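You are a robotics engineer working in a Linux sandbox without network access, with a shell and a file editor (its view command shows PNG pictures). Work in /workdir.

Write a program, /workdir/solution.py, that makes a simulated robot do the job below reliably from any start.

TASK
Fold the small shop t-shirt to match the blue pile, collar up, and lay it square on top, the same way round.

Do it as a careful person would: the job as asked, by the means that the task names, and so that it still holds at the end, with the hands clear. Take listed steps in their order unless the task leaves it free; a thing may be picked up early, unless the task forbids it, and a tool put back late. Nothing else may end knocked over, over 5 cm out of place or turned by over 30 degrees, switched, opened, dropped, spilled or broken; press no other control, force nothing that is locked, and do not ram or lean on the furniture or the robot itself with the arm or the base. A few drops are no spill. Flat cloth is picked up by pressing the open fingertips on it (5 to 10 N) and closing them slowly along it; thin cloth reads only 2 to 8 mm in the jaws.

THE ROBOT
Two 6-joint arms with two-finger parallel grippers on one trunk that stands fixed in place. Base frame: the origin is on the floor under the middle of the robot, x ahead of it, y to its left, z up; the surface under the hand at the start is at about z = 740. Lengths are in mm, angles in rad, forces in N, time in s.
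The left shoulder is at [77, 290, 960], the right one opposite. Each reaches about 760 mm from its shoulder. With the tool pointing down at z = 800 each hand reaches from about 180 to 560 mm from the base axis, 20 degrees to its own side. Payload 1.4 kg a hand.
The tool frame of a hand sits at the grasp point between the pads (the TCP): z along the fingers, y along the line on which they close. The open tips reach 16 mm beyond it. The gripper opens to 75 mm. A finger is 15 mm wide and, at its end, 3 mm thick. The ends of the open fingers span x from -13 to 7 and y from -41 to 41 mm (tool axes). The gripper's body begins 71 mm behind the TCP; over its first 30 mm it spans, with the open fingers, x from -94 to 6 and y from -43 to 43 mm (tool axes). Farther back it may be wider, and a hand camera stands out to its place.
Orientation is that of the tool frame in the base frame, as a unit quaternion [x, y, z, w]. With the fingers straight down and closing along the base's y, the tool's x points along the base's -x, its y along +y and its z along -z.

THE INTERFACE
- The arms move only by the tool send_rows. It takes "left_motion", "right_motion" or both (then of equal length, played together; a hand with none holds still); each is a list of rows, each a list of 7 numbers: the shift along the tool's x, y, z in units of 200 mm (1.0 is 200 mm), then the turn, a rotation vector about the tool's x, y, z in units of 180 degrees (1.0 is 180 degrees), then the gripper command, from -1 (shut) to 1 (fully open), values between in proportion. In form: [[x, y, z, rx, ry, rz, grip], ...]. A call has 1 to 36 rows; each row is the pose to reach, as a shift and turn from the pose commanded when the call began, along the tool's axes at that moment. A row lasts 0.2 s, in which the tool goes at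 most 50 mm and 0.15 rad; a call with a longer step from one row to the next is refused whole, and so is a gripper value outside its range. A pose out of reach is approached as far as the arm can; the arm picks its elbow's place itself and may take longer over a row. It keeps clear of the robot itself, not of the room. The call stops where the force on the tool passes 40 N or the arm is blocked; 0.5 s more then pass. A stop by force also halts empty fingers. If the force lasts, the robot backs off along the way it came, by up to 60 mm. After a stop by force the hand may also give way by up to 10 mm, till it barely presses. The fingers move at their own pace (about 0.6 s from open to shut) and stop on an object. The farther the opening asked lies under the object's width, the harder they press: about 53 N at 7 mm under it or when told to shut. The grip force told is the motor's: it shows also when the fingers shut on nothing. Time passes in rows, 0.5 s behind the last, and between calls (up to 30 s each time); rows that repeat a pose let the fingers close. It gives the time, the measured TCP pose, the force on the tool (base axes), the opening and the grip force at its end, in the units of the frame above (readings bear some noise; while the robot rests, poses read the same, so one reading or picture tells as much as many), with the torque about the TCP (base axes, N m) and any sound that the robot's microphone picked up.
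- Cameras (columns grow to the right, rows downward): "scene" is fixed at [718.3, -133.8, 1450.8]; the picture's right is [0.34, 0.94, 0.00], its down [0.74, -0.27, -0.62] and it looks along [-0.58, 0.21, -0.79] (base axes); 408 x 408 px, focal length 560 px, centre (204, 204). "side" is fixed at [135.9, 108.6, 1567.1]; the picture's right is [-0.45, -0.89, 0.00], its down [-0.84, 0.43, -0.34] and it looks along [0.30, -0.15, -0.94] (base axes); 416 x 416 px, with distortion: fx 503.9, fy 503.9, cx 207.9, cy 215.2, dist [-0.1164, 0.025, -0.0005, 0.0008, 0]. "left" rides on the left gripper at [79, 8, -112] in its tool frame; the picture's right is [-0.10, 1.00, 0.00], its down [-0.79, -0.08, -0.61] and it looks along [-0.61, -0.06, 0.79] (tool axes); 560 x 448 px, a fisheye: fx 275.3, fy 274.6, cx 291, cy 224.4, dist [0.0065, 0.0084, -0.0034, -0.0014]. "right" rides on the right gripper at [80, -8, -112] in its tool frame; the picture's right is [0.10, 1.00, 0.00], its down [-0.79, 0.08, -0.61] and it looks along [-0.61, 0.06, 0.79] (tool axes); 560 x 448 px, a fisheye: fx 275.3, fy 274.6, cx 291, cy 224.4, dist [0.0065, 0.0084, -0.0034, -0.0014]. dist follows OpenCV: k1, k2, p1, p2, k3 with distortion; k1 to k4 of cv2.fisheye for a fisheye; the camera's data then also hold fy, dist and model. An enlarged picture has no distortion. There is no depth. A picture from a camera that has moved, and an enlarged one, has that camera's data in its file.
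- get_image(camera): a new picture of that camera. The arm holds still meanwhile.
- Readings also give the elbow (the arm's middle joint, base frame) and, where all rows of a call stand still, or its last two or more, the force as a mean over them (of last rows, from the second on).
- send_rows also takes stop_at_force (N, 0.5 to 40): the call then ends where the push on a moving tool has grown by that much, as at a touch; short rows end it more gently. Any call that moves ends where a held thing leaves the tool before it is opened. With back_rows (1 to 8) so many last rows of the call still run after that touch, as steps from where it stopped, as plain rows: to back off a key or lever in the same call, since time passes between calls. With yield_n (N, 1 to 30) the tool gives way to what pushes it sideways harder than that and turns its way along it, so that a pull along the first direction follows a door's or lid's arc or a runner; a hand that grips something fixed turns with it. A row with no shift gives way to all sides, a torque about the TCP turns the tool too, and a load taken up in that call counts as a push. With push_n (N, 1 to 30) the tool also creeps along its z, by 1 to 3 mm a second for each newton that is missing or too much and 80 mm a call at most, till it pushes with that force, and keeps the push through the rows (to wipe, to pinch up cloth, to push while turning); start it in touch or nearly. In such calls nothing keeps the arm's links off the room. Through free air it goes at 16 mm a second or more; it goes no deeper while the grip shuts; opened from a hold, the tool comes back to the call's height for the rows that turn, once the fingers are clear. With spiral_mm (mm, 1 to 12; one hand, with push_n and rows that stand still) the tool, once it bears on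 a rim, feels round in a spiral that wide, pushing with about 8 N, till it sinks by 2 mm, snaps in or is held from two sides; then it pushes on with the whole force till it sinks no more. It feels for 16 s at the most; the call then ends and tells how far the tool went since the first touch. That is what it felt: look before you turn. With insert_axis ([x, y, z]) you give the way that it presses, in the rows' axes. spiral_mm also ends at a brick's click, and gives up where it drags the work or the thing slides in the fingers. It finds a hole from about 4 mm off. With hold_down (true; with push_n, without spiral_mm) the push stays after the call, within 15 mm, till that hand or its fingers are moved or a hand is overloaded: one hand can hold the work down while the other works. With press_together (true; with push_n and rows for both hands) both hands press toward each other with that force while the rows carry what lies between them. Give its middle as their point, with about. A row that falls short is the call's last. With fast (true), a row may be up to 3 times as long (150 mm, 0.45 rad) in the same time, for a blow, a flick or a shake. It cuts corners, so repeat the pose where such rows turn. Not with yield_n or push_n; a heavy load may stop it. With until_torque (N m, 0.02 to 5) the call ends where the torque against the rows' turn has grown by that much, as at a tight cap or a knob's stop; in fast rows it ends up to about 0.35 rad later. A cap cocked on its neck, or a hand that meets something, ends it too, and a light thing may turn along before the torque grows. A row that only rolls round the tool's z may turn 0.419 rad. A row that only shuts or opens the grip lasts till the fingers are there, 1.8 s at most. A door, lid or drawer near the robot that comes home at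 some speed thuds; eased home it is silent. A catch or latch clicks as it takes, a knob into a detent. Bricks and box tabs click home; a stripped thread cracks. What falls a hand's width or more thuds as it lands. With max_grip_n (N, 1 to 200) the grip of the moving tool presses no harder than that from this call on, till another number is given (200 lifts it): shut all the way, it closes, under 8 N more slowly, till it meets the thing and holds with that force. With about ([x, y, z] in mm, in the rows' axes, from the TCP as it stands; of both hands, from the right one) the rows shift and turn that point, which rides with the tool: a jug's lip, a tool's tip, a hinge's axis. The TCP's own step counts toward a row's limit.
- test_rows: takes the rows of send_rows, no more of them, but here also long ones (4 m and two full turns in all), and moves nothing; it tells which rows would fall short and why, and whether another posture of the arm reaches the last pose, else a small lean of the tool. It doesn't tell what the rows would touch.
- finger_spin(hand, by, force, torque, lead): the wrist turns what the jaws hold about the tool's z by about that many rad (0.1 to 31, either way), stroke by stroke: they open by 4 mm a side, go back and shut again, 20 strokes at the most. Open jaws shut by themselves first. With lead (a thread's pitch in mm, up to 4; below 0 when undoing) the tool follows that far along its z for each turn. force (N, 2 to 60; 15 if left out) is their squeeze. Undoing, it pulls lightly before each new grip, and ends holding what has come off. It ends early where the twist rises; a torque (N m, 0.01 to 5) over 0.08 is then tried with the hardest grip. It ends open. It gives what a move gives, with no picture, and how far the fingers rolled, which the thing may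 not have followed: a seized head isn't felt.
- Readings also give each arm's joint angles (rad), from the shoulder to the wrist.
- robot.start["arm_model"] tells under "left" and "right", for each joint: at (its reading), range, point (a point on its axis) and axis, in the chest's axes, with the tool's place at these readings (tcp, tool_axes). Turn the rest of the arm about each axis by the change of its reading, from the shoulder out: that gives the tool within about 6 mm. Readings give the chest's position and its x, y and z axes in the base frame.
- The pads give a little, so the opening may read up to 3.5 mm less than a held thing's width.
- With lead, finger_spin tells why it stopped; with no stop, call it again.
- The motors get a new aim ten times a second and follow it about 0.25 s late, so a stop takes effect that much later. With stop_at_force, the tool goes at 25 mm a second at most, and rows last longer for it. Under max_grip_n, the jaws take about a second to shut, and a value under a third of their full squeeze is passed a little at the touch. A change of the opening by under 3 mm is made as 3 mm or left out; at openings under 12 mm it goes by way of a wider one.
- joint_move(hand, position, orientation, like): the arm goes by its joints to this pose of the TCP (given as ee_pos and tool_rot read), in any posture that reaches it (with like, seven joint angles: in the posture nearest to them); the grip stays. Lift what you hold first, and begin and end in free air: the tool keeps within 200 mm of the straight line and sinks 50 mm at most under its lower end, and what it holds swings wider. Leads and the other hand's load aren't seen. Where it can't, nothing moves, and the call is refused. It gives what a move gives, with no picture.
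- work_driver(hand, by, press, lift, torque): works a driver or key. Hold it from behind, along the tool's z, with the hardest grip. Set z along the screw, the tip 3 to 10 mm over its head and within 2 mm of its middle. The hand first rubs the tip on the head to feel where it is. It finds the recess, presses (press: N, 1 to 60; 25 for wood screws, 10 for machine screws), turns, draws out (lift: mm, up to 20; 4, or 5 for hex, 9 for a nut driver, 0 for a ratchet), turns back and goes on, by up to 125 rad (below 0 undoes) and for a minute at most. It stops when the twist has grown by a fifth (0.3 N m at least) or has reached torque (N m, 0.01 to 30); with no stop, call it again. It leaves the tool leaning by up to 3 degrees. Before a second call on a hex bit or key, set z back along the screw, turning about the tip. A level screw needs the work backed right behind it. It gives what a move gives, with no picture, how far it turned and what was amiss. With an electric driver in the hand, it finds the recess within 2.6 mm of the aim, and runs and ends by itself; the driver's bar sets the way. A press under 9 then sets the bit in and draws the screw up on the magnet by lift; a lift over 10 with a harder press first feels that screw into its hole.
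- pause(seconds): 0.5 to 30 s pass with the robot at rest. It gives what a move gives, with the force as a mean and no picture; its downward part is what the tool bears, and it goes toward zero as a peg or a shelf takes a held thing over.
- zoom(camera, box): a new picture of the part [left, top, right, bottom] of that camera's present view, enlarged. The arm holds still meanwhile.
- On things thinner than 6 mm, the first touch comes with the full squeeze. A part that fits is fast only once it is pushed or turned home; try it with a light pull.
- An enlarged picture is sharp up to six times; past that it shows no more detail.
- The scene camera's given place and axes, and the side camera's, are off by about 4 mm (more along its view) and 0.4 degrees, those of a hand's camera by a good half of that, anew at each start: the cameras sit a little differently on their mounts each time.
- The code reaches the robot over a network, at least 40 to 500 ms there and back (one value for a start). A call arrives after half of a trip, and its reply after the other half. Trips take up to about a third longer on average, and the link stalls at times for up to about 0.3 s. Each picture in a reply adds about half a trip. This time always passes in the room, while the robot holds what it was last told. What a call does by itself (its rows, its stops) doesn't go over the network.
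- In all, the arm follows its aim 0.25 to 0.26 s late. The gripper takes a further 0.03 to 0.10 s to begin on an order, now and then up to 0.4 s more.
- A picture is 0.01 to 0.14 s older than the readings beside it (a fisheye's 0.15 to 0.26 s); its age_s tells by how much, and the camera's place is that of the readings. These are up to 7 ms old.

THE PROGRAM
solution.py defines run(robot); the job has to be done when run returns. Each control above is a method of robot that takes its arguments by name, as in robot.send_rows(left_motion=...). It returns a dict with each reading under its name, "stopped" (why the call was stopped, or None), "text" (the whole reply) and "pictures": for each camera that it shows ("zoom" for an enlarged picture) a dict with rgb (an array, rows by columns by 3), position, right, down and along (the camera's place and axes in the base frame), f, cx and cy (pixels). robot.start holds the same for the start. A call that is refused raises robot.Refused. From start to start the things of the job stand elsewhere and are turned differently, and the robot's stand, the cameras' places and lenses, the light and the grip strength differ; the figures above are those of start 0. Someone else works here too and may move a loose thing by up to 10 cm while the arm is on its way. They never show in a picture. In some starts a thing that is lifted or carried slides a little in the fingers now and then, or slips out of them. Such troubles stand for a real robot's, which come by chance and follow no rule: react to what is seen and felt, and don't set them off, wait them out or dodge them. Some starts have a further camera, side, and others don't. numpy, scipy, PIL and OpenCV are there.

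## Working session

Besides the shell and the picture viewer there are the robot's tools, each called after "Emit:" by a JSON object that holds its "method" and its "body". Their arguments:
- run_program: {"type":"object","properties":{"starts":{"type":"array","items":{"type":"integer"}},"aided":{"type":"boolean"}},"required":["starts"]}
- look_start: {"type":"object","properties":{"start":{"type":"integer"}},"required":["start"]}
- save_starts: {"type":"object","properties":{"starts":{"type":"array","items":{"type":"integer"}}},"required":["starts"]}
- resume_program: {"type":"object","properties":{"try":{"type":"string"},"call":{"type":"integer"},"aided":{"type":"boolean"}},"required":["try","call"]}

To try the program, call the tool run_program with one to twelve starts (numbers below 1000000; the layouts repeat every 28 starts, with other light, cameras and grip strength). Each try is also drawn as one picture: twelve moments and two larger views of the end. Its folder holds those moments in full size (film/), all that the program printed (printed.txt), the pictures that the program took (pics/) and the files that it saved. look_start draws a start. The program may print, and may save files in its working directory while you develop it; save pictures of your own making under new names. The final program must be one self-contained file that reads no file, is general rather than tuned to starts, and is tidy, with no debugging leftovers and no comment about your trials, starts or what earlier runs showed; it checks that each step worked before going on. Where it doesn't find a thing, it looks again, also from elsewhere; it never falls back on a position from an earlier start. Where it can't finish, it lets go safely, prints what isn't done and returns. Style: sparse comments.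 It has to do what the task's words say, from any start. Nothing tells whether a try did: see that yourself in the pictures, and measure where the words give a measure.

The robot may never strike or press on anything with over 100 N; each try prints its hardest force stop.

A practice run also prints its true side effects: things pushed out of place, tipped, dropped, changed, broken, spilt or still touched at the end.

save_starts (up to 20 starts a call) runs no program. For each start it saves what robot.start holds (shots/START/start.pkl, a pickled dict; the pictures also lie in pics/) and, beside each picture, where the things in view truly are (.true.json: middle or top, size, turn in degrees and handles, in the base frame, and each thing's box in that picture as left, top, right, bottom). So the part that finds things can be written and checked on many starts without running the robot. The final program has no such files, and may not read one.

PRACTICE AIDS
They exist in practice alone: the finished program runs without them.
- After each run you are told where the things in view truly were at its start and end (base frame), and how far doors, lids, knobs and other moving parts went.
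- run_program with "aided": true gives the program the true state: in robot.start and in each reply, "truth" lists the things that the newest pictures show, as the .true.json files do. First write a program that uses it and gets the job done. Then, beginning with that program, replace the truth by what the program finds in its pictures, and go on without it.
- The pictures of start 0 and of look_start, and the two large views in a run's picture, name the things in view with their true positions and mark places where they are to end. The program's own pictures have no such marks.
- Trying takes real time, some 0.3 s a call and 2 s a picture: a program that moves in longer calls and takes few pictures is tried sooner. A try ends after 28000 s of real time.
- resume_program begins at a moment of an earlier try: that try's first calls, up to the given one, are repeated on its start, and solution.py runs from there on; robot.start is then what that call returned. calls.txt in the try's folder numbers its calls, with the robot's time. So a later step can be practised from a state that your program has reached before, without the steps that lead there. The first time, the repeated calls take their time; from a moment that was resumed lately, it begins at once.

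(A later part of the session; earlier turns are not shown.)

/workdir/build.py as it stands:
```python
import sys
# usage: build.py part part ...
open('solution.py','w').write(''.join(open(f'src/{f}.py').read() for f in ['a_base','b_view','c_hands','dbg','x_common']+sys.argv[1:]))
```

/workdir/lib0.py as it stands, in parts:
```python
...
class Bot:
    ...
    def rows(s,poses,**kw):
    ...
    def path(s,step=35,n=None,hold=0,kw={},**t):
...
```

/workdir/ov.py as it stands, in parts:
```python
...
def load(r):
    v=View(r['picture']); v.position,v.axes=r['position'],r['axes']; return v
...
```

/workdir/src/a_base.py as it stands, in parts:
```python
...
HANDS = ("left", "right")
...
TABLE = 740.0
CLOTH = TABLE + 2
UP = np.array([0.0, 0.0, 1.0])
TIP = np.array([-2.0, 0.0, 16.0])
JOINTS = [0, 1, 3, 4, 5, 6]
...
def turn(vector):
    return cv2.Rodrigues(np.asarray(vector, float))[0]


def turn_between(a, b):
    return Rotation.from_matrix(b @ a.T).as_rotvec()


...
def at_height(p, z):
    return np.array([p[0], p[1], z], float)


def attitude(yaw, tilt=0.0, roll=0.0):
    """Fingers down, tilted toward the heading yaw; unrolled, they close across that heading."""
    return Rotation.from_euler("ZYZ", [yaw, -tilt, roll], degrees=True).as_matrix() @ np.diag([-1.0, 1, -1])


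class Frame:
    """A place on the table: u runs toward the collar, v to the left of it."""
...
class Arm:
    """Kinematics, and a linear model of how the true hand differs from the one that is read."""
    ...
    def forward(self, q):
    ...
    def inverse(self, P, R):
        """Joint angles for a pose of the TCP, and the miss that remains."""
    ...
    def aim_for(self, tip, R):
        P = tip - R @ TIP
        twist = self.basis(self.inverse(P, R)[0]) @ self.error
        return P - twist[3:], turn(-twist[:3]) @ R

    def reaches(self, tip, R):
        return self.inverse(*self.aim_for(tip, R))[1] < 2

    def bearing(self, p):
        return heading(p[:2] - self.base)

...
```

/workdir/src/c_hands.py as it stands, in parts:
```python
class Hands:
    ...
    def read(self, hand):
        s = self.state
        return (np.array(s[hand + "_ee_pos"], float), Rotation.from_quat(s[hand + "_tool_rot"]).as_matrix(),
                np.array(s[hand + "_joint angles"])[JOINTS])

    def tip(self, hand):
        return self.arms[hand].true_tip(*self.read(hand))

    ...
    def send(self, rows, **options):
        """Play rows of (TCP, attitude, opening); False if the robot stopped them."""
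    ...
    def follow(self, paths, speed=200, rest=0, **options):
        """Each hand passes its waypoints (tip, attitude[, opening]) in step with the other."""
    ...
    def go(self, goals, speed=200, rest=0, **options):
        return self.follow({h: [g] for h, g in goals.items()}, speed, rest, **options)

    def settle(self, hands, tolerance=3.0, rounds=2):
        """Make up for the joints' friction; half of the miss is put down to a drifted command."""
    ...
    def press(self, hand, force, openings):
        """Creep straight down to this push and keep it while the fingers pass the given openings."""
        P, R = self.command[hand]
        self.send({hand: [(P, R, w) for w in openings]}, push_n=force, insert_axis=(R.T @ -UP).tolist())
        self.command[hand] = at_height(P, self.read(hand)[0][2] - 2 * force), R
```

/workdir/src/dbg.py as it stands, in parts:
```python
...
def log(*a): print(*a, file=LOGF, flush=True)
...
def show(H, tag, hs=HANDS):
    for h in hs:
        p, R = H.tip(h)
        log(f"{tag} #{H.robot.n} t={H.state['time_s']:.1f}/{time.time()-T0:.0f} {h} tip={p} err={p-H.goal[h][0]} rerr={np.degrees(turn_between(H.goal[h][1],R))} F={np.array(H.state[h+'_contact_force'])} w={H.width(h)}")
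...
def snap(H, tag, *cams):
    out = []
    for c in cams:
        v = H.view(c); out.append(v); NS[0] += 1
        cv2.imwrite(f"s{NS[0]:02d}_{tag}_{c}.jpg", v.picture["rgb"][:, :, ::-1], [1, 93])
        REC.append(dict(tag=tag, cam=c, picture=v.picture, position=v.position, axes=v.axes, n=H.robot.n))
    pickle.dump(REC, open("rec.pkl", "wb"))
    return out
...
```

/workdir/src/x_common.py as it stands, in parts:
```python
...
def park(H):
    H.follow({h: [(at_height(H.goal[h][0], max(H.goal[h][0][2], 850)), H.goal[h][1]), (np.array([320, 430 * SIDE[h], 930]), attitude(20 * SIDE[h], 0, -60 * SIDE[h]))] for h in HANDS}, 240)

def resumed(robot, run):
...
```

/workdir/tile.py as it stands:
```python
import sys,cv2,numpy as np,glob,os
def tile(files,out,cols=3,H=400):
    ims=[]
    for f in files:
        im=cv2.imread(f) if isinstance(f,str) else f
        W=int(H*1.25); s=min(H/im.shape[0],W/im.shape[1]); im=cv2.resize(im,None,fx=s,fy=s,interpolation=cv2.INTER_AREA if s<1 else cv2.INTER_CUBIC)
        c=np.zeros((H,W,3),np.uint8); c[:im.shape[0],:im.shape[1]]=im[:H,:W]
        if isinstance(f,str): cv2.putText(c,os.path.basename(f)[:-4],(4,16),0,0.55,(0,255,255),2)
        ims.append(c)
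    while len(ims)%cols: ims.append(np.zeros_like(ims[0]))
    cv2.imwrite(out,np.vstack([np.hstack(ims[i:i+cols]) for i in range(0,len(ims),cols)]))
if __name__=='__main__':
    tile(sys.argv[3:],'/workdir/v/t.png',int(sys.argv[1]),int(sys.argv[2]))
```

View /workdir/v/t.png

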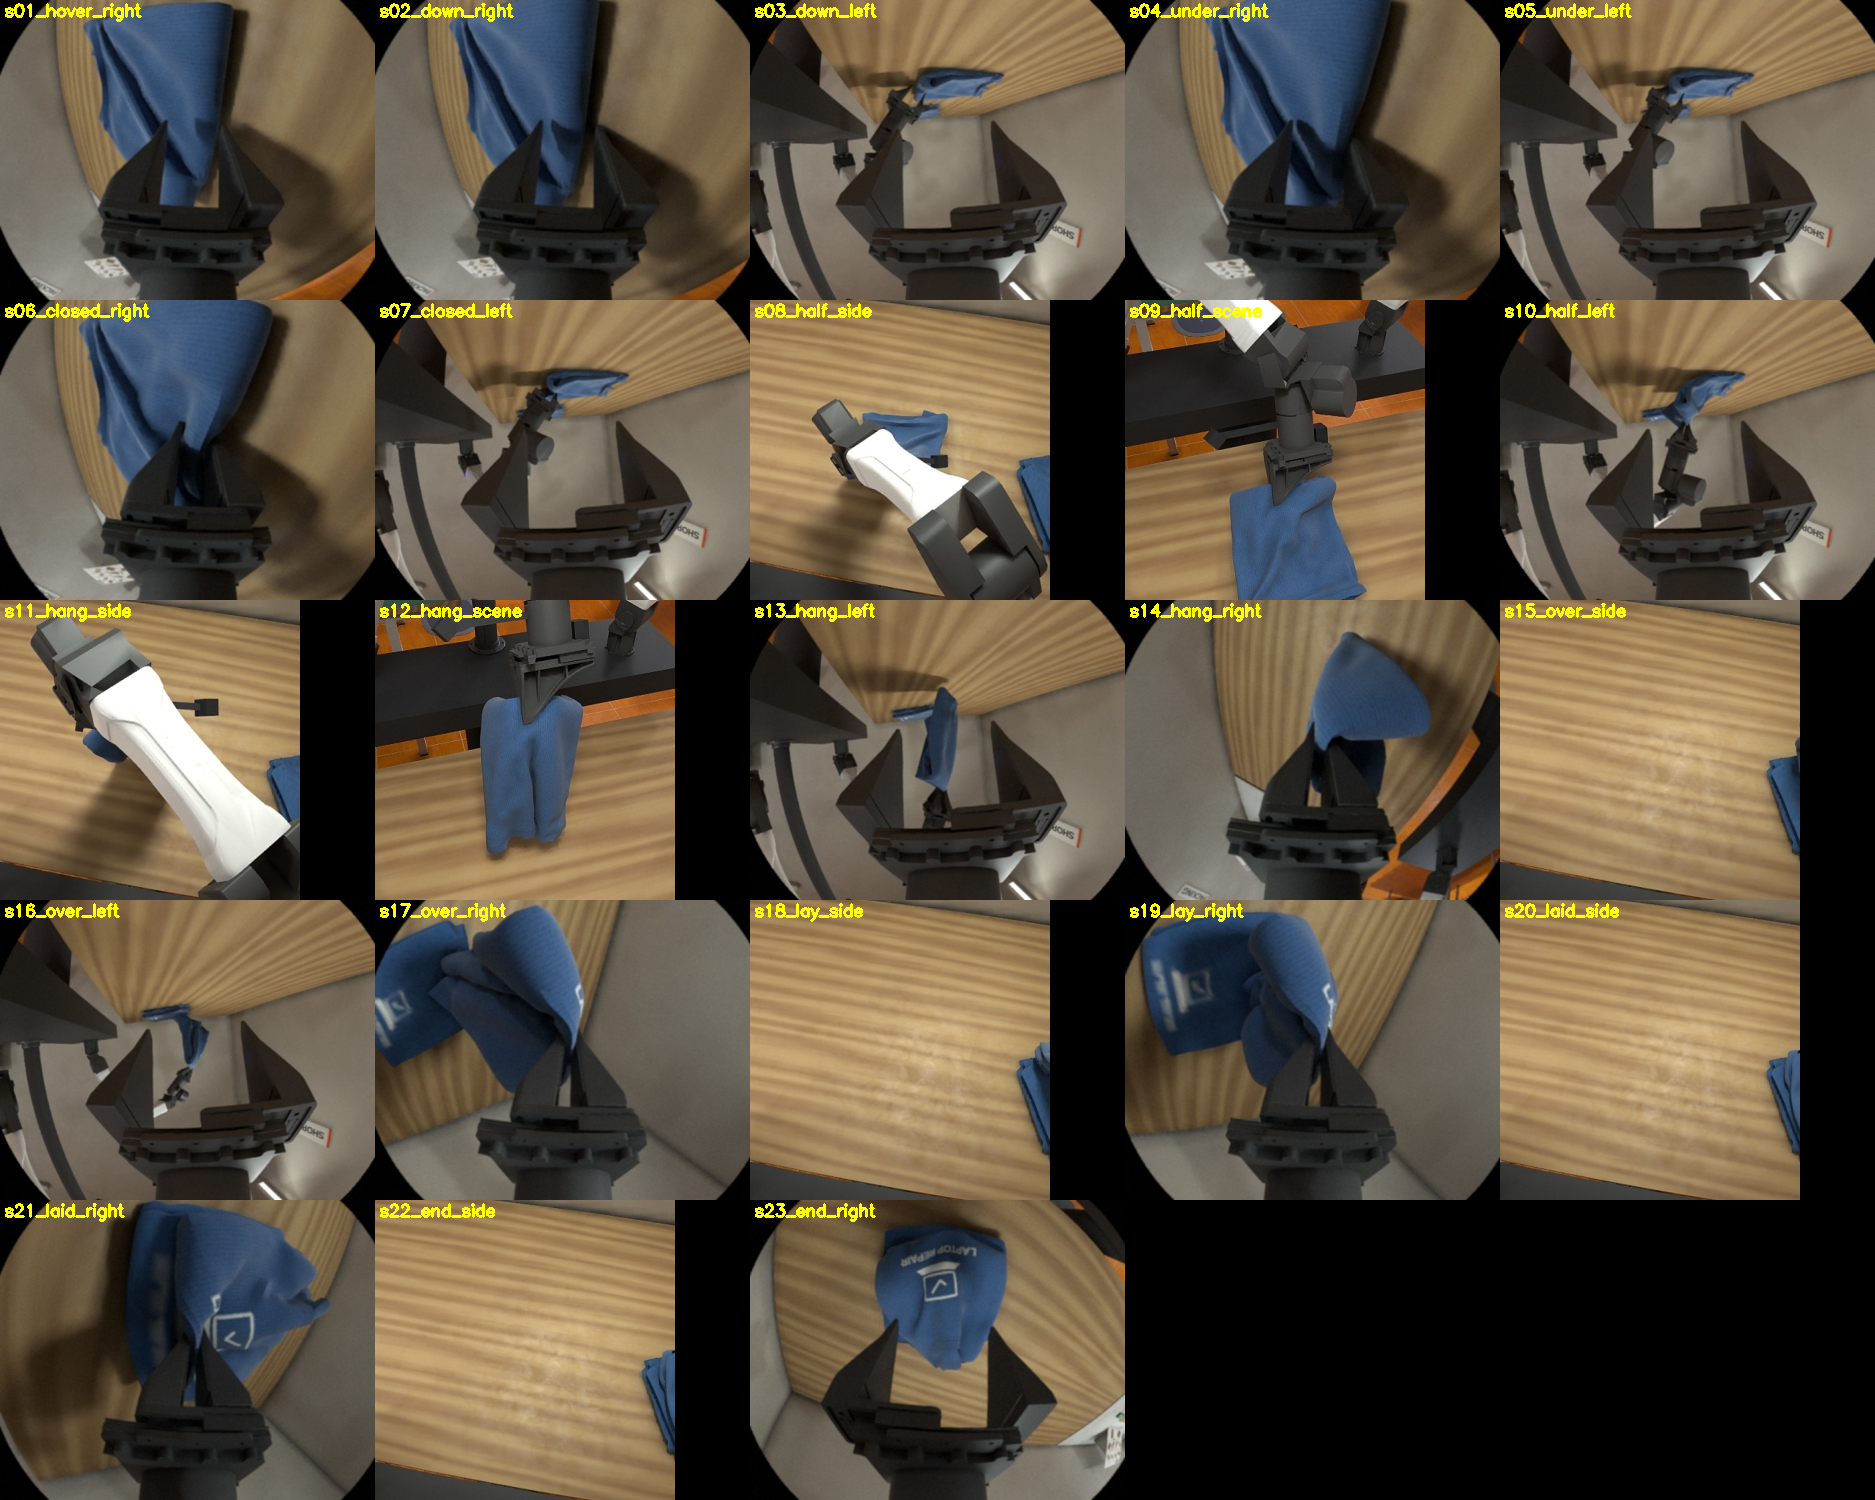

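```bash
cd /workdir; python3 tile.py 3 560 runs/013_start253/s{09,12,13,17,21,23}*.jpg
```

```text
(no output)
```

View /workdir/v/t.png

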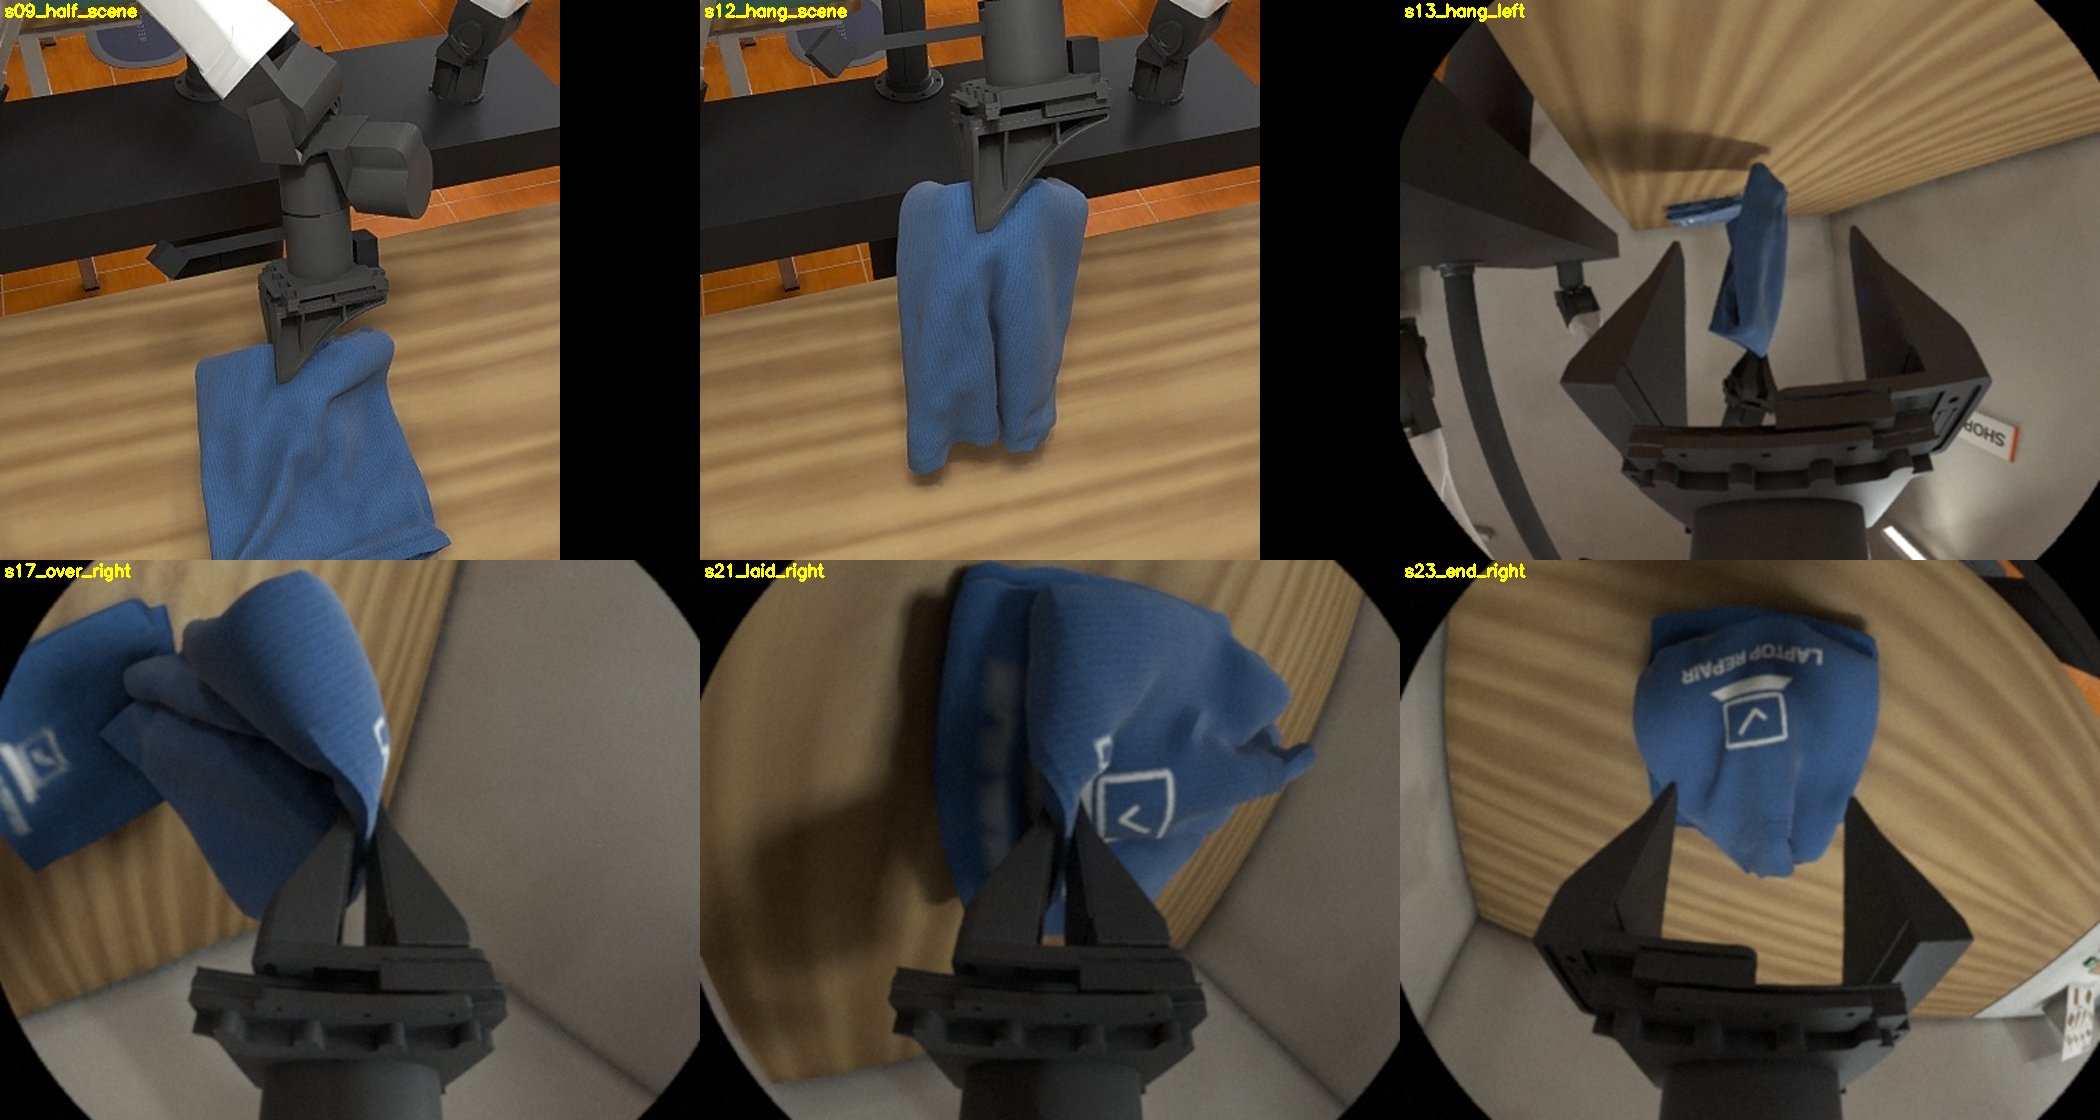

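```bash
cd /workdir; python3 stiff.py; cat runs/012_start253/calls.txt | sed -n 100,110p; ls runs/012_start253
```

```text
1 left kp [ 81. -37. 110. 269.  46.  65.] off [-0.     0.002  0.003  0.002 -0.    -0.001] res [0.002 0.012 0.005 0.013 0.008 0.01 ] dq [0.004 0.02  0.014 0.013 0.009 0.01 ] mm [2.2 1.8 5.4]
1 right kp [  92.  -35.  131.  523. -143.   84.] off [-0.001  0.009  0.002 -0.     0.002  0.001] res [0.003 0.011 0.004 0.011 0.007 0.01 ] dq [0.004 0.021 0.012 0.011 0.008 0.01 ] mm [2.7 2.3 4.5]
4 left kp [111. -33.  96. 456.  89.  30.] off [ 0.     0.008  0.003 -0.002  0.     0.001] res [0.004 0.018 0.009 0.013 0.008 0.012] dq [0.005 0.025 0.018 0.013 0.008 0.013] mm [2.5 1.9 6.2]
4 right kp [  59.  -47.   84. -809.  118.   46.] off [ 0.001 -0.     0.001  0.003  0.003  0.   ] res [0.005 0.018 0.011 0.012 0.008 0.013] dq [0.005 0.02  0.02  0.013 0.008 0.014] mm [2.9 2.6 6. ]
7 left kp [1858.  -31.  138.  210. -237.  153.] off [ 0.003  0.01   0.002 -0.     0.002  0.002] res [0.004 0.01  0.008 0.014 0.009 0.012] dq [0.004 0.02  0.014 0.015 0.009 0.012] mm [1.8 2.1 5. ]
7 right kp [ 95. -37. 120. 755. 209.  30.] off [-0.002  0.008  0.     0.001  0.001  0.002] res [0.003 0.014 0.008 0.012 0.008 0.013] dq [0.005 0.021 0.015 0.012 0.009 0.013] mm [2.9 2.5 4.6]
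[[-0.001 -0.016  0.018 -0.014 -0.003 -0.009 -0.038  0.207  1.086  0.734  0.08  -0.11 ]
 [-0.007 -0.017  0.027  0.004 -0.011 -0.014 -0.452  0.521  1.653  1.238  0.305 -0.253]
 [ 0.004 -0.013  0.02  -0.018 -0.005  0.012  0.285  0.578  1.628  1.396 -0.092 -0.072]
 [ 0.009  0.03  -0.02   0.019  0.011  0.018  0.43  -0.063 -1.439 -1.379 -0.097 -0.054]
 [-0.001 -0.002 -0.    -0.009  0.009  0.005 -0.064  0.327  1.004  0.719  0.024  0.064]
 [ 0.006 -0.02   0.016  0.012 -0.012 -0.015  0.863  1.26   2.541  2.078 -0.147 -0.372]
 [ 0.007 -0.019  0.008  0.012 -0.     0.013  0.533  1.604  2.705  2.308 -0.195 -0.026]
 [-0.008  0.021 -0.002  0.009  0.003 -0.01  -0.468 -0.288 -1.211 -0.824  0.321 -0.055]
 [ 0.003 -0.027  0.02   0.006  0.012  0.013  0.516  0.741  2.007  1.548 -0.132  0.044]
 [-0.003 -0.027  0.02   0.021 -0.003  0.005  0.631  0.27   1.716  1.372 -0.139  0.034]
 [-0.004  0.024 -0.01  -0.008  0.012 -0.017 -0.23  -0.514 -1.862 -1.579  0.166  0.16 ]
 [ 0.003  0.019 -0.005 -0.005 -0.005  0.017  0.158  0.148 -0.457 -0.578 -0.086 -0.06 ]
 [-0.007  0.021 -0.019 -0.005  0.011 -0.016 -0.169 -0.182 -0.989 -0.812  0.19  -0.094]]
100 125.3 s send_rows
101 129.1 s send_rows
102 129.9 s send_rows
103 130.7 s send_rows
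104 133.7 s send_rows
105 133.8 s get_image
106 136.8 s send_rows
107 136.9 s get_image
108 138.9 s send_rows
109 139.0 s get_image
110 139.1 s get_image
calls.txt
film
film.png
log.txt
pics
printed.txt
rec.pkl
s01_pressed_right.jpg
s02_closed_right.jpg
s03_half_side.jpg
s04_half_scene.jpg
s05_half_left.jpg
s06_hang_side.jpg
s07_hang_scene.jpg
s08_hang_left.jpg
s09_hang_right.jpg
s10_over_side.jpg
s11_over_left.jpg
s12_over_right.jpg
s13_lay_side.jpg
s14_lay_left.jpg
s15_lay_right.jpg
s16_laid_side.jpg
s17_laid_left.jpg
s18_laid_right.jpg
s19_end_side.jpg
s20_end_right.jpg
solution.py
```

```bash
cd /workdir; cat >> src/x_common.py <<'E'

def variant():
    import glob
    me = int(os.path.basename(os.getcwd())[:3]); base = int(open("/workdir/base.txt").read())
    return me - base

def best_roll(H, h, tip, yaw, tilt):
    arm = H.arms[h]
    def cost(r):
        q, miss = arm.inverse(*arm.aim_for(tip, attitude(yaw, tilt, r)))
        return miss + abs(q[5])
    return min((90, -90), key=cost)

def scoop(H, h, edge, yaw, tilt, roll, W=44, depth=25, force=3, pics=True):
    d = Frame((0, 0), yaw)(1, 0, 0); R = attitude(yaw, tilt, roll); t = np.radians(tilt)
    off = (W / 2 + 1.5) * (d * np.cos(t) + UP * np.sin(t))
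    a = at_height(edge - 15 * d, TABLE) + off
    log("scoop", a, H.arms[h].inverse(*H.arms[h].aim_for(a, R)))
    H.follow({h: [(a + 90 * UP, R, W), (a + 14 * UP, R, W)]}); H.settle([h]); show(H, "hover", [h])
    H.press(h, force, [W] * 10); show(H, "pressed", [h])
    P, Rc = H.command[h]; n = 6
    H.send({h: [(P + d * (depth + 15) * (i + 1) / n, Rc, W) for i in range(n)]}, push_n=force, insert_axis=(Rc.T @ -UP).tolist())
    H.goal[h] = (a + d * (depth + 15), R); show(H, "under", [h]); log(H.state["text"])
    if pics: snap(H, "under", h)
    H.press(h, force, [W * .6, W * .3, 0, 0]); show(H, "closed", [h])
    if pics: snap(H, "closed", h)
    return H.goal[h][0], R

def resync(H, h, tip, R):
    P, Q = H.arms[h].aim_for(tip, R)
    H.state = H.robot.joint_move(hand=h, position=P.tolist(), orientation=Rotation.from_matrix(Q).as_quat().tolist(), like=H.state[h + "_joint angles"])
    H.command[h] = P, Q; H.goal[h] = tip, R; show(H, "resync", [h])
E
cat > src/e9.py <<'E'

def run(robot):
    H, S = resumed(robot, "009_start253"); h = "right"; arm = H.arms[h]; var = variant(); log("variant", var)
    P = Frame((424, -450), 20)
    def mv(pts, speed=120):
        log([bool(arm.reaches(np.array(p[0], float), p[1])) for p in pts])
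        H.follow({h: [(np.array(p[0], float), *p[1:]) for p in pts]}, speed, rest=1); show(H, "moved", [h])
    def end():
        H.go({h: (P(-40, 0, 940), attitude(20, 0), 75)}, 200, rest=1)
        snap(H, "end", "side", "right")
    H.go({"left": (np.array([450, 330, 900]), attitude(-70, 60), 75)}, 240)
    if var == 0:
        e = np.array([485, -137, CLOTH]); ro = best_roll(H, h, P(0, -100, 800), 110, 30)
        mv([((400, -250, 900), attitude(45, 15, ro), 44)], 200)
        p, R = scoop(H, h, e, 90, 30, ro)
        mv([(p + 50 * UP, R)]); resync(H, h, p + 60 * UP, R)
        mv([((465, -170, 850), R)]); snap(H, "half", "side", "scene", "left")
        R2 = attitude(110, 30, ro)
        mv([((405, -260, 870), attitude(100, 30, ro)), (P(0, 100, 880), R2)], 100); snap(H, "edge", "side", "left", h)
        mv([(P(0, 0, 870), R2)], 100); snap(H, "mid", "side", "left", h)
        mv([(P(0, -60, 830), R2), (P(0, -80, 800), R2)], 80); snap(H, "laid", "side", h)
        mv([(P(0, -80, 800), R2, 30), (P(0, -130, 800), R2, 30), (P(0, -140, 880), R2, 50)], 100)
        end()
    if var == 1:
        e = np.array([485, 86, CLOTH]); ro = best_roll(H, h, e, -90, 15)
        mv([((400, -150, 900), attitude(-45, 15, ro), 44)], 200)
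        p, R = scoop(H, h, e, -90, 15, ro, W=50, depth=5)
        mv([(p + 40 * UP, R)])
        mv([((485, 20, 835), attitude(-90, 0, ro)), ((485, -100, 860), attitude(-90, -20, ro))]); snap(H, "half", "side", "scene", "left")
        mv([((470, -220, 880), attitude(-85, -30, ro))]); snap(H, "more", "side", "scene", "left")
        R2 = attitude(-70, -30, ro)
        mv([(P(0, 100, 900), R2)], 100); snap(H, "edge", "side", "left", h)
        mv([(P(0, 0, 880), R2)], 100); snap(H, "mid", "side", "left", h)
        mv([(P(0, -60, 830), R2), (P(0, -80, 800), R2)], 80); snap(H, "laid", "side", h)
        mv([(P(0, -80, 800), R2, 30), (P(0, -130, 800), R2, 30), (P(0, -140, 880), R2, 50)], 100)
        end()
    if var == 2:
        c = np.array([480, -25, CLOTH]); b = arm.bearing(c)
        mv([(c + 150 * UP, attitude(b, 0, 90), 75), (c + 35 * UP, attitude(b, 0, 90), 75)], 200)
        H.press(h, 3, [75] * 14); show(H, "pressed", [h]); snap(H, "pressed", "left", h)
        for k in range(2):
            P0, R0 = H.command[h]; t0 = P0 + R0 @ TIP; rows = []
            for a in np.linspace(0, np.pi / 2, 17)[1:]:
                R = turn(UP * a) @ R0; rows.append((t0 - R @ TIP, R, 75))
            H.send({h: rows}, push_n=3, insert_axis=(R0.T @ -UP).tolist()); show(H, "turned", [h]); log(H.state["text"])
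            snap(H, "turned", "side", "scene", "left")
        H.go({h: (c + 120 * UP, H.tip(h)[1])}); park(H); snap(H, "end", "side", "scene")
E
python3 build.py e9; echo 14 > base.txt
```

```text
(no output)
```

Emit:
{"method": "resume_program", "body": {"try": "011_start253", "call": 99, "aided": true}}

```text
start 253: the program crashed; ended at 139 s after 12 calls; force stops 0; side effects: none; picture: runs/014_start253/film.png
truly, at the start (base frame, mm): small shop t-shirt middle [505.0, -23.0, 742.0], its own corners (two of the hem, then the upper outer ends) [[236.0, -192.0, 742.0], [255.0, 172.0, 743.0], [646.0, 244.0, 743.0], [617.0, -304.0, 743.0]], the middle of its top edge [729.0, -35.0, 742.0], 100% lying open; folded blue t-shirt middle [424.0, -450.0, 771.0], turned -70.0 degrees; folded blue t-shirt middle [433.0, -438.0, 750.0], turned -73.0 degrees
truly, at the end (base frame, mm): small shop t-shirt middle [469.0, -28.0, 751.0], its own corners (two of the hem, then the upper outer ends) [[632.0, -79.0, 743.0], [597.0, 16.0, 742.0], [458.0, -50.0, 750.0], [458.0, -14.0, 757.0]], the middle of its top edge [574.0, -32.0, 742.0], 30% lying open; folded blue t-shirt middle [433.0, -438.0, 750.0], turned -73.0 degrees; folded blue t-shirt middle [424.0, -450.0, 771.0], turned -70.0 degrees
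Traceback (most recent call last):
  File "solution.py", line 553, in run
    mv([(p + 50 * UP, R)]); resync(H, h, p + 60 * UP, R)
                            ~~~~~~^^^^^^^^^^^^^^^^^^^^^^
  File "solution.py", line 536, in resync
    H.state = H.robot.joint_move(hand=h, position=P.tolist(), orientation=Rotation.from_matrix(Q).as_quat().tolist(), like=H.state[h + "_joint angles"])
              ~~~~~~~~~~~~~~~~~~^^^^^^^^^^^^^^^^^^^^^^^^^^^^^^^^^^^^^^^^^^^^^^^^^^^^^^^^^^^^^^^^^^^^^^^^^^^^^^^^^^^^^^^^^^^^^^^^^^^^^^^^^^^^^^^^^^^^^^^^
  File "solution.py", line 427, in call
    o = getattr(s.r, name)(**k); s.n += 1
Refused: it found no way there; nothing moved
```

Emit:
{"method": "resume_program", "body": {"try": "011_start253", "call": 99, "aided": true}}

```text
start 253: the program ran to its end; ended at 152 s after 34 calls; force stops 0; side effects: none; picture: runs/015_start253/film.png
truly, at the start (base frame, mm): small shop t-shirt middle [505.0, -23.0, 742.0], its own corners (two of the hem, then the upper outer ends) [[236.0, -192.0, 742.0], [255.0, 172.0, 743.0], [646.0, 244.0, 743.0], [617.0, -304.0, 743.0]], the middle of its top edge [729.0, -35.0, 742.0], 100% lying open; folded blue t-shirt middle [424.0, -450.0, 771.0], turned -70.0 degrees; folded blue t-shirt middle [433.0, -438.0, 750.0], turned -73.0 degrees
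truly, at the end (base frame, mm): small shop t-shirt middle [469.0, -28.0, 751.0], its own corners (two of the hem, then the upper outer ends) [[632.0, -79.0, 743.0], [597.0, 16.0, 742.0], [458.0, -50.0, 749.0], [457.0, -14.0, 757.0]], the middle of its top edge [574.0, -32.0, 742.0], 30% lying open; folded blue t-shirt middle [424.0, -450.0, 771.0], turned -70.0 degrees; folded blue t-shirt middle [433.0, -438.0, 750.0], turned -73.0 degrees
```

Emit:
{"method": "resume_program", "body": {"try": "011_start253", "call": 99, "aided": true}}

```text
start 253: the program ran to its end; ended at 143 s after 17 calls; force stops 0; side effects: none; picture: runs/016_start253/film.png
truly, at the start (base frame, mm): small shop t-shirt middle [505.0, -23.0, 742.0], its own corners (two of the hem, then the upper outer ends) [[236.0, -192.0, 742.0], [255.0, 172.0, 743.0], [646.0, 244.0, 743.0], [617.0, -304.0, 743.0]], the middle of its top edge [729.0, -35.0, 742.0], 100% lying open; folded blue t-shirt middle [424.0, -450.0, 771.0], turned -70.0 degrees; folded blue t-shirt middle [433.0, -438.0, 750.0], turned -73.0 degrees
truly, at the end (base frame, mm): small shop t-shirt middle [464.0, -33.0, 751.0], its own corners (two of the hem, then the upper outer ends) [[619.0, -63.0, 742.0], [592.0, 25.0, 742.0], [455.0, -61.0, 749.0], [454.0, -19.0, 756.0]], the middle of its top edge [572.0, -26.0, 742.0], 29% lying open; red pack middle [463.0, 770.0, 751.0], turned 0.0 degrees
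```

```bash
cd /workdir; cat runs/014_start253/log.txt;  for r in 015 016; do grep -v "^left\|^right_\|^chest\|^time" runs/${r}_start253/log.txt; done; python3 tile.py 5 300 runs/014_start253/s*.jpg
```

```text
variant 0
[False]
moved #2 t=129.1/5 right tip=[ 388.4 -280.3  905.2] err=[-11.6 -30.3   5.2] rerr=[ -1.3   2.6 -14.4] F=[ 2.1 -1.2  2. ] w=42.7
scoop [ 485.  -131.6  751.8] (array([0.1, 0.7, 2. , 0.3, 1. , 2. ]), np.float64(252.94430432626754))
hover #5 t=131.6/7 right tip=[ 407.5 -276.9  872.6] err=[ -77.5 -145.2  106.9] rerr=[-16.    9.7 -57.8] F=[-2.7 -0.5  0.1] w=42.7
pressed #6 t=134.1/9 right tip=[ 409.2 -277.1  849.9] err=[ -75.8 -145.5   84.2] rerr=[-15.3   8.5 -57.7] F=[0.5 0.7 1.9] w=42.7
under #7 t=135.9/10 right tip=[ 427.2 -261.5  814.8] err=[ -57.8 -169.8   63.1] rerr=[-16.    9.8 -57.1] F=[-3.4 -0.9  0.1] w=42.7
time_s: 135.9
left_ee_pos: [443.1, 345.3, 915.4]
left_tool_rot: [0.514, 0.703, -0.278, 0.404]
left_contact_force: [-3.6, -3.7, -0.4]
left_torque: [0.11, 0.02, 0.01]
left_width: 75.0
left_finger_force: 0.0
left_joint angles: [-0.431, 0.51, 0.0, 1.618, 1.171, 0.55, -1.78]
left_elbow: [195.1, 362.0, 1190.9]
right_ee_pos: [438.6, -263.5, 839.0]
right_tool_rot: [0.879, -0.454, 0.081, -0.122]
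right_contact_force: [-3.4, -0.9, 0.1]
right_torque: [-0.02, 0.08, 0.03]
right_width: 42.7
right_finger_force: 0.0
right_joint angles: [0.157, 0.267, 0.0, 2.164, 0.433, 1.471, -2.019]
right_elbow: [149.1, -285.9, 1215.1]
right joints allow a turn about the tool's z of: [4.189, 0.0]
chest position: [0.1, -0.1, 960.0]
chest axes: [[1.0, 0.0, 0.0], [0.0, 1.0, 0.0], [0.0, 0.0, 1.0]]
closed #9 t=137.7/13 right tip=[ 433.3 -260.2  814.1] err=[ -51.7 -168.6   62.4] rerr=[-15.3   9.  -57.3] F=[-1.7 -1.1  2. ] w=0.0
[False]
moved #11 t=139.1/14 right tip=[ 408.8 -259.2  803.2] err=[ -76.2 -167.5    1.4] rerr=[-15.7   9.7 -57.2] F=[ 4.1 -1.  -0.9] w=0.0
variant 1
[True]
moved #2 t=128.7/6 right tip=[ 396.6 -154.2  901.8] err=[-3.4 -4.2  1.8] rerr=[0.2 0.1 0.4] F=[-4.4 -3.3 -1.1] w=42.7
scoop [485.   75.4 746.9] (array([0.8, 1.6, 0.1, 1.5, 1.8, 0.7]), np.float64(85.77012692336986))
hover #5 t=132.2/8 right tip=[475.7  22.9 819.6] err=[ -9.3 -52.5  58.7] rerr=[  5.6 -11.1  22.7] F=[-6.5 -5.9 -3.9] w=49.7
pressed #6 t=134.8/12 right tip=[429.  -17.2 780.9] err=[-56.  -92.6  20.1] rerr=[-2.   1.7 22.7] F=[ 6.6  6.2 -0.3] w=49.7
under #7 t=136.7/22 right tip=[432.9 -31.8 764.8] err=[-52.1 -87.2  17.9] rerr=[-1.9  1.6 22.6] F=[ 5.1  7.3 -1.1] w=49.7
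right joints allow a turn about the tool's z of: [1.745, -2.443]
closed #9 t=138.8/35 right tip=[434.6 -31.7 760. ] err=[-50.4 -87.1  13.1] rerr=[-1.6  1.2 22.7] F=[5.2 5.9 0.3] w=0.0
[False]
moved #11 t=140.3/43 right tip=[443.5 -47.  794.7] err=[ -41.5 -102.4    7.9] rerr=[-0.7  0.1 22.5] F=[ 3.1  3.9 -0.1] w=0.0
[False, True]
moved #12 t=142.9/44 right tip=[ 554.1 -184.2  887.4] err=[ 69.1 -84.2  27.4] rerr=[ -1.8 -13.4  21.6] F=[-11.9  -0.4  -4.2] w=0.0
[True]
moved #16 t=144.0/47 right tip=[ 563.6 -182.9  888. ] err=[93.6 37.1  8. ] rerr=[-10.6 -17.8  15.6] F=[-12.5  -0.1  -3.8] w=0.0
[True]
moved #20 t=145.6/50 right tip=[ 538.3 -216.2  885.2] err=[148.5 139.8 -14.8] rerr=[ -8.8 -14.8   4.1] F=[ 3.8  0.5 -2. ] w=0.0
[False]
moved #24 t=146.7/53 right tip=[ 537.3 -222.2  882.9] err=[113.3 227.8   2.9] rerr=[ -8.9 -14.6   4.4] F=[-0.6  0.3 -2.7] w=0.0
[False, False]
moved #28 t=148.5/56 right tip=[ 565.9 -254.1  863.9] err=[114.5 271.1  63.9] rerr=[ -9.3 -18.8   4.1] F=[-11.3   0.8  -3.8] w=0.0
[False, False, False]
moved #31 t=149.9/58 right tip=[ 562.7 -260.8  858.8] err=[ 90.8 320.7 -21.2] rerr=[ -9.2 -17.7   4.2] F=[-8.9  1.5 -4.8] w=29.9
variant 2
[True, True]
moved #2 t=130.1/5 right tip=[480.2 -30.6 788.4] err=[ 0.2 -5.6 11.4] rerr=[-0.3 -0.2 -0.9] F=[1.1 0.4 2.4] w=74.8
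pressed #3 t=133.7/13 right tip=[483.4 -28.8 748.5] err=[  3.4  -3.8 -28.5] rerr=[ 0.2 -1.  -0.7] F=[ 0.2 -0.3  2.3] w=74.8
turned #6 t=135.7/27 right tip=[476.1 -28.7 740.1] err=[ -3.9  -3.7 -36.9] rerr=[ 0.7  1.4 26.8] F=[1.6 3.9 7. ] w=74.8
right hand out of reach, approached as far as the arm can: row 6 (row 6: joint 6 at its end (1 is at the shoulder); short by 0.0 mm and 0.087 rad)
right joints allow a turn about the tool's z of: [1.571, 0.0]
turned #10 t=137.0/36 right tip=[476.4 -28.8 740.1] err=[ -3.6  -3.8 -36.9] rerr=[ 0.7  1.5 27.2] F=[1.  4.3 6.9] w=74.8
right hand out of reach, approached as far as the arm can: row 1 (row 1: joint 6 at its end (1 is at the shoulder); short by 0.0 mm and 0.105 rad)
right joints allow a turn about the tool's z of: [1.571, 0.0]
```

View /workdir/v/t.png

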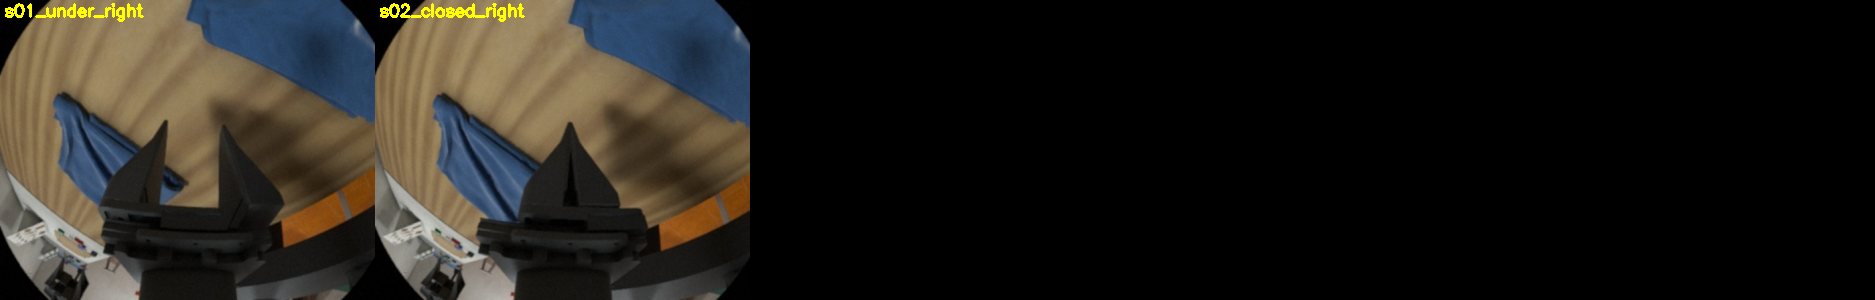

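```bash
cd /workdir; cat > t1.py <<'E'
import pickle
exec(open('src/a_base.py').read())
np.set_printoptions(precision=3,suppress=True,linewidth=170)
s0=pickle.load(open('shots/1/start.pkl','rb'))
for h in HANDS:
    a=Arm(h,s0); print(a.at,a.range.T,a.points,a.axes,a.tcp,sep='\n')
L=pickle.load(open('runs/007_start1/log.pkl','rb'))
for r in L:
    if 'right_joint angles' in r:
        P,R,_,_=a.forward(np.array(r['right_joint angles'])[JOINTS]); print(P-r['right_ee_pos'],turn_between(R,Rotation.from_quat(r['right_tool_rot']).as_matrix()))
q=a.at.copy()
for e in np.arange(-.2,1.2,.1):
    q[2]=e; p=a.forward(q)[3]; print(round(e,2),np.linalg.norm(p[3]-p[1]))
E
python3 t1.py
```

```text
[0.519 0.233 1.675 1.228 1.581 0.513]
[[-2.583 -1.536  0.035 -1.536  0.035 -2.059]
 [ 3.019  2.059  3.054  1.536  3.107  2.059]]
[[  60.   299.9  919.2]
 [  77.4  290.   960.1]
 [ 130.2  259.8 1217. ]
 [ 348.3  135.3 1192.6]
 [ 383.   115.5 1118.9]
 [ 349.1  135.3 1083.3]]
[[ 0.     0.    -1.   ]
 [ 0.496  0.868  0.   ]
 [ 0.496  0.868  0.   ]
 [ 0.496  0.868  0.   ]
 [ 0.868 -0.496  0.006]
 [-0.011 -0.006  1.   ]]
[306.4 136.3 951.9]
[0.517 0.234 1.674 1.227 1.559 0.513]
[[-2.583 -1.536  0.035 -1.536  0.035 -2.059]
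 [ 3.019  2.059  3.054  1.536  3.107  2.059]]
[[  60.  -300.1  919.2]
 [  77.4 -290.2  960.1]
 [ 130.6 -260.  1216.9]
 [ 348.9 -136.  1192.6]
 [ 383.7 -116.2 1118.8]
 [ 349.4 -135.3 1083.3]]
[[ 0.     0.     1.   ]
 [-0.494  0.87   0.   ]
 [-0.494  0.87   0.   ]
 [-0.494  0.87   0.   ]
 [-0.869 -0.494 -0.007]
 [ 0.     0.014 -1.   ]]
[ 305.4 -133.7  952.3]
[-0.236 -0.006 -0.02 ] [ 0.    -0.    -0.001]
[ 0.455 -0.058  0.391] [ 0.001  0.002 -0.002]
[0.255 0.142 0.291] [ 0.001  0.002 -0.002]
[ 0.447 -0.11   0.288] [ 0.001  0.001 -0.002]
[ 0.347 -0.01   0.288] [ 0.001  0.001 -0.002]
[ 0.109 -0.642  0.686] [ 0.003  0.002 -0.   ]
[-0.191 -0.342  0.486] [ 0.     0.001 -0.   ]
[-0.392 -0.421  0.336] [ 0.001  0.001 -0.   ]
[-0.606 -0.209 -0.369] [-0.001 -0.002 -0.001]
[-0.308 -0.467  0.03 ] [ 0.    -0.001 -0.001]
[-0.284 -0.021 -0.079] [-0.001  0.001 -0.001]
[ 0.113 -0.279  0.522] [ 0.     0.002 -0.001]
[-0.087 -0.179  0.422] [-0.     0.    -0.001]
[ 0.097 -0.325  0.214] [-0.     0.    -0.001]
[-0.003 -0.225  0.214] [-0.     0.     0.002]
[ 0.408 -0.389 -0.005] [0.    0.001 0.   ]
[-0.068 -0.426  0.457] [-0.     0.002  0.   ]
[-0.227 -0.393  0.19 ] [-0.001 -0.001  0.001]
[-0.237 -0.153  0.187] [-0.     0.     0.001]
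[-0.15  -0.471  0.302] [-0.001  0.001 -0.   ]
[ 0.065 -0.242  0.319] [ 0. -0.  0.]
[-0.265 -0.544 -0.138] [ 0.001 -0.002  0.001]
[-0.231 -0.297  0.157] [-0.    -0.001 -0.   ]
[ 0.166 -0.634 -0.25 ] [ 0.001 -0.     0.   ]
[-0.134  0.126  0.941] [ 0.     0.001 -0.001]
[ 0.064 -0.044 -0.323] [ 0.001  0.001 -0.001]
[-0.262 -0.33   0.396] [ 0.001  0.    -0.001]
[-0.113 -0.312  0.33 ] [-0.001  0.     0.002]
[-0.137 -0.144  0.631] [ 0.001  0.002 -0.   ]
-0.2 503.7732224068922
-0.1 508.77354184140324
0.0 512.5028915000976
0.1 514.9519347744504
0.2 516.1145406036494
0.3 515.987798525072
0.4 514.5720258223175
0.5 511.8707667458589
0.6 507.890783809025
0.7 502.64204118972685
0.8 496.1376802967669
0.9 488.3939875895077
1.0 479.43035477209406
1.1 469.26923151976143
```

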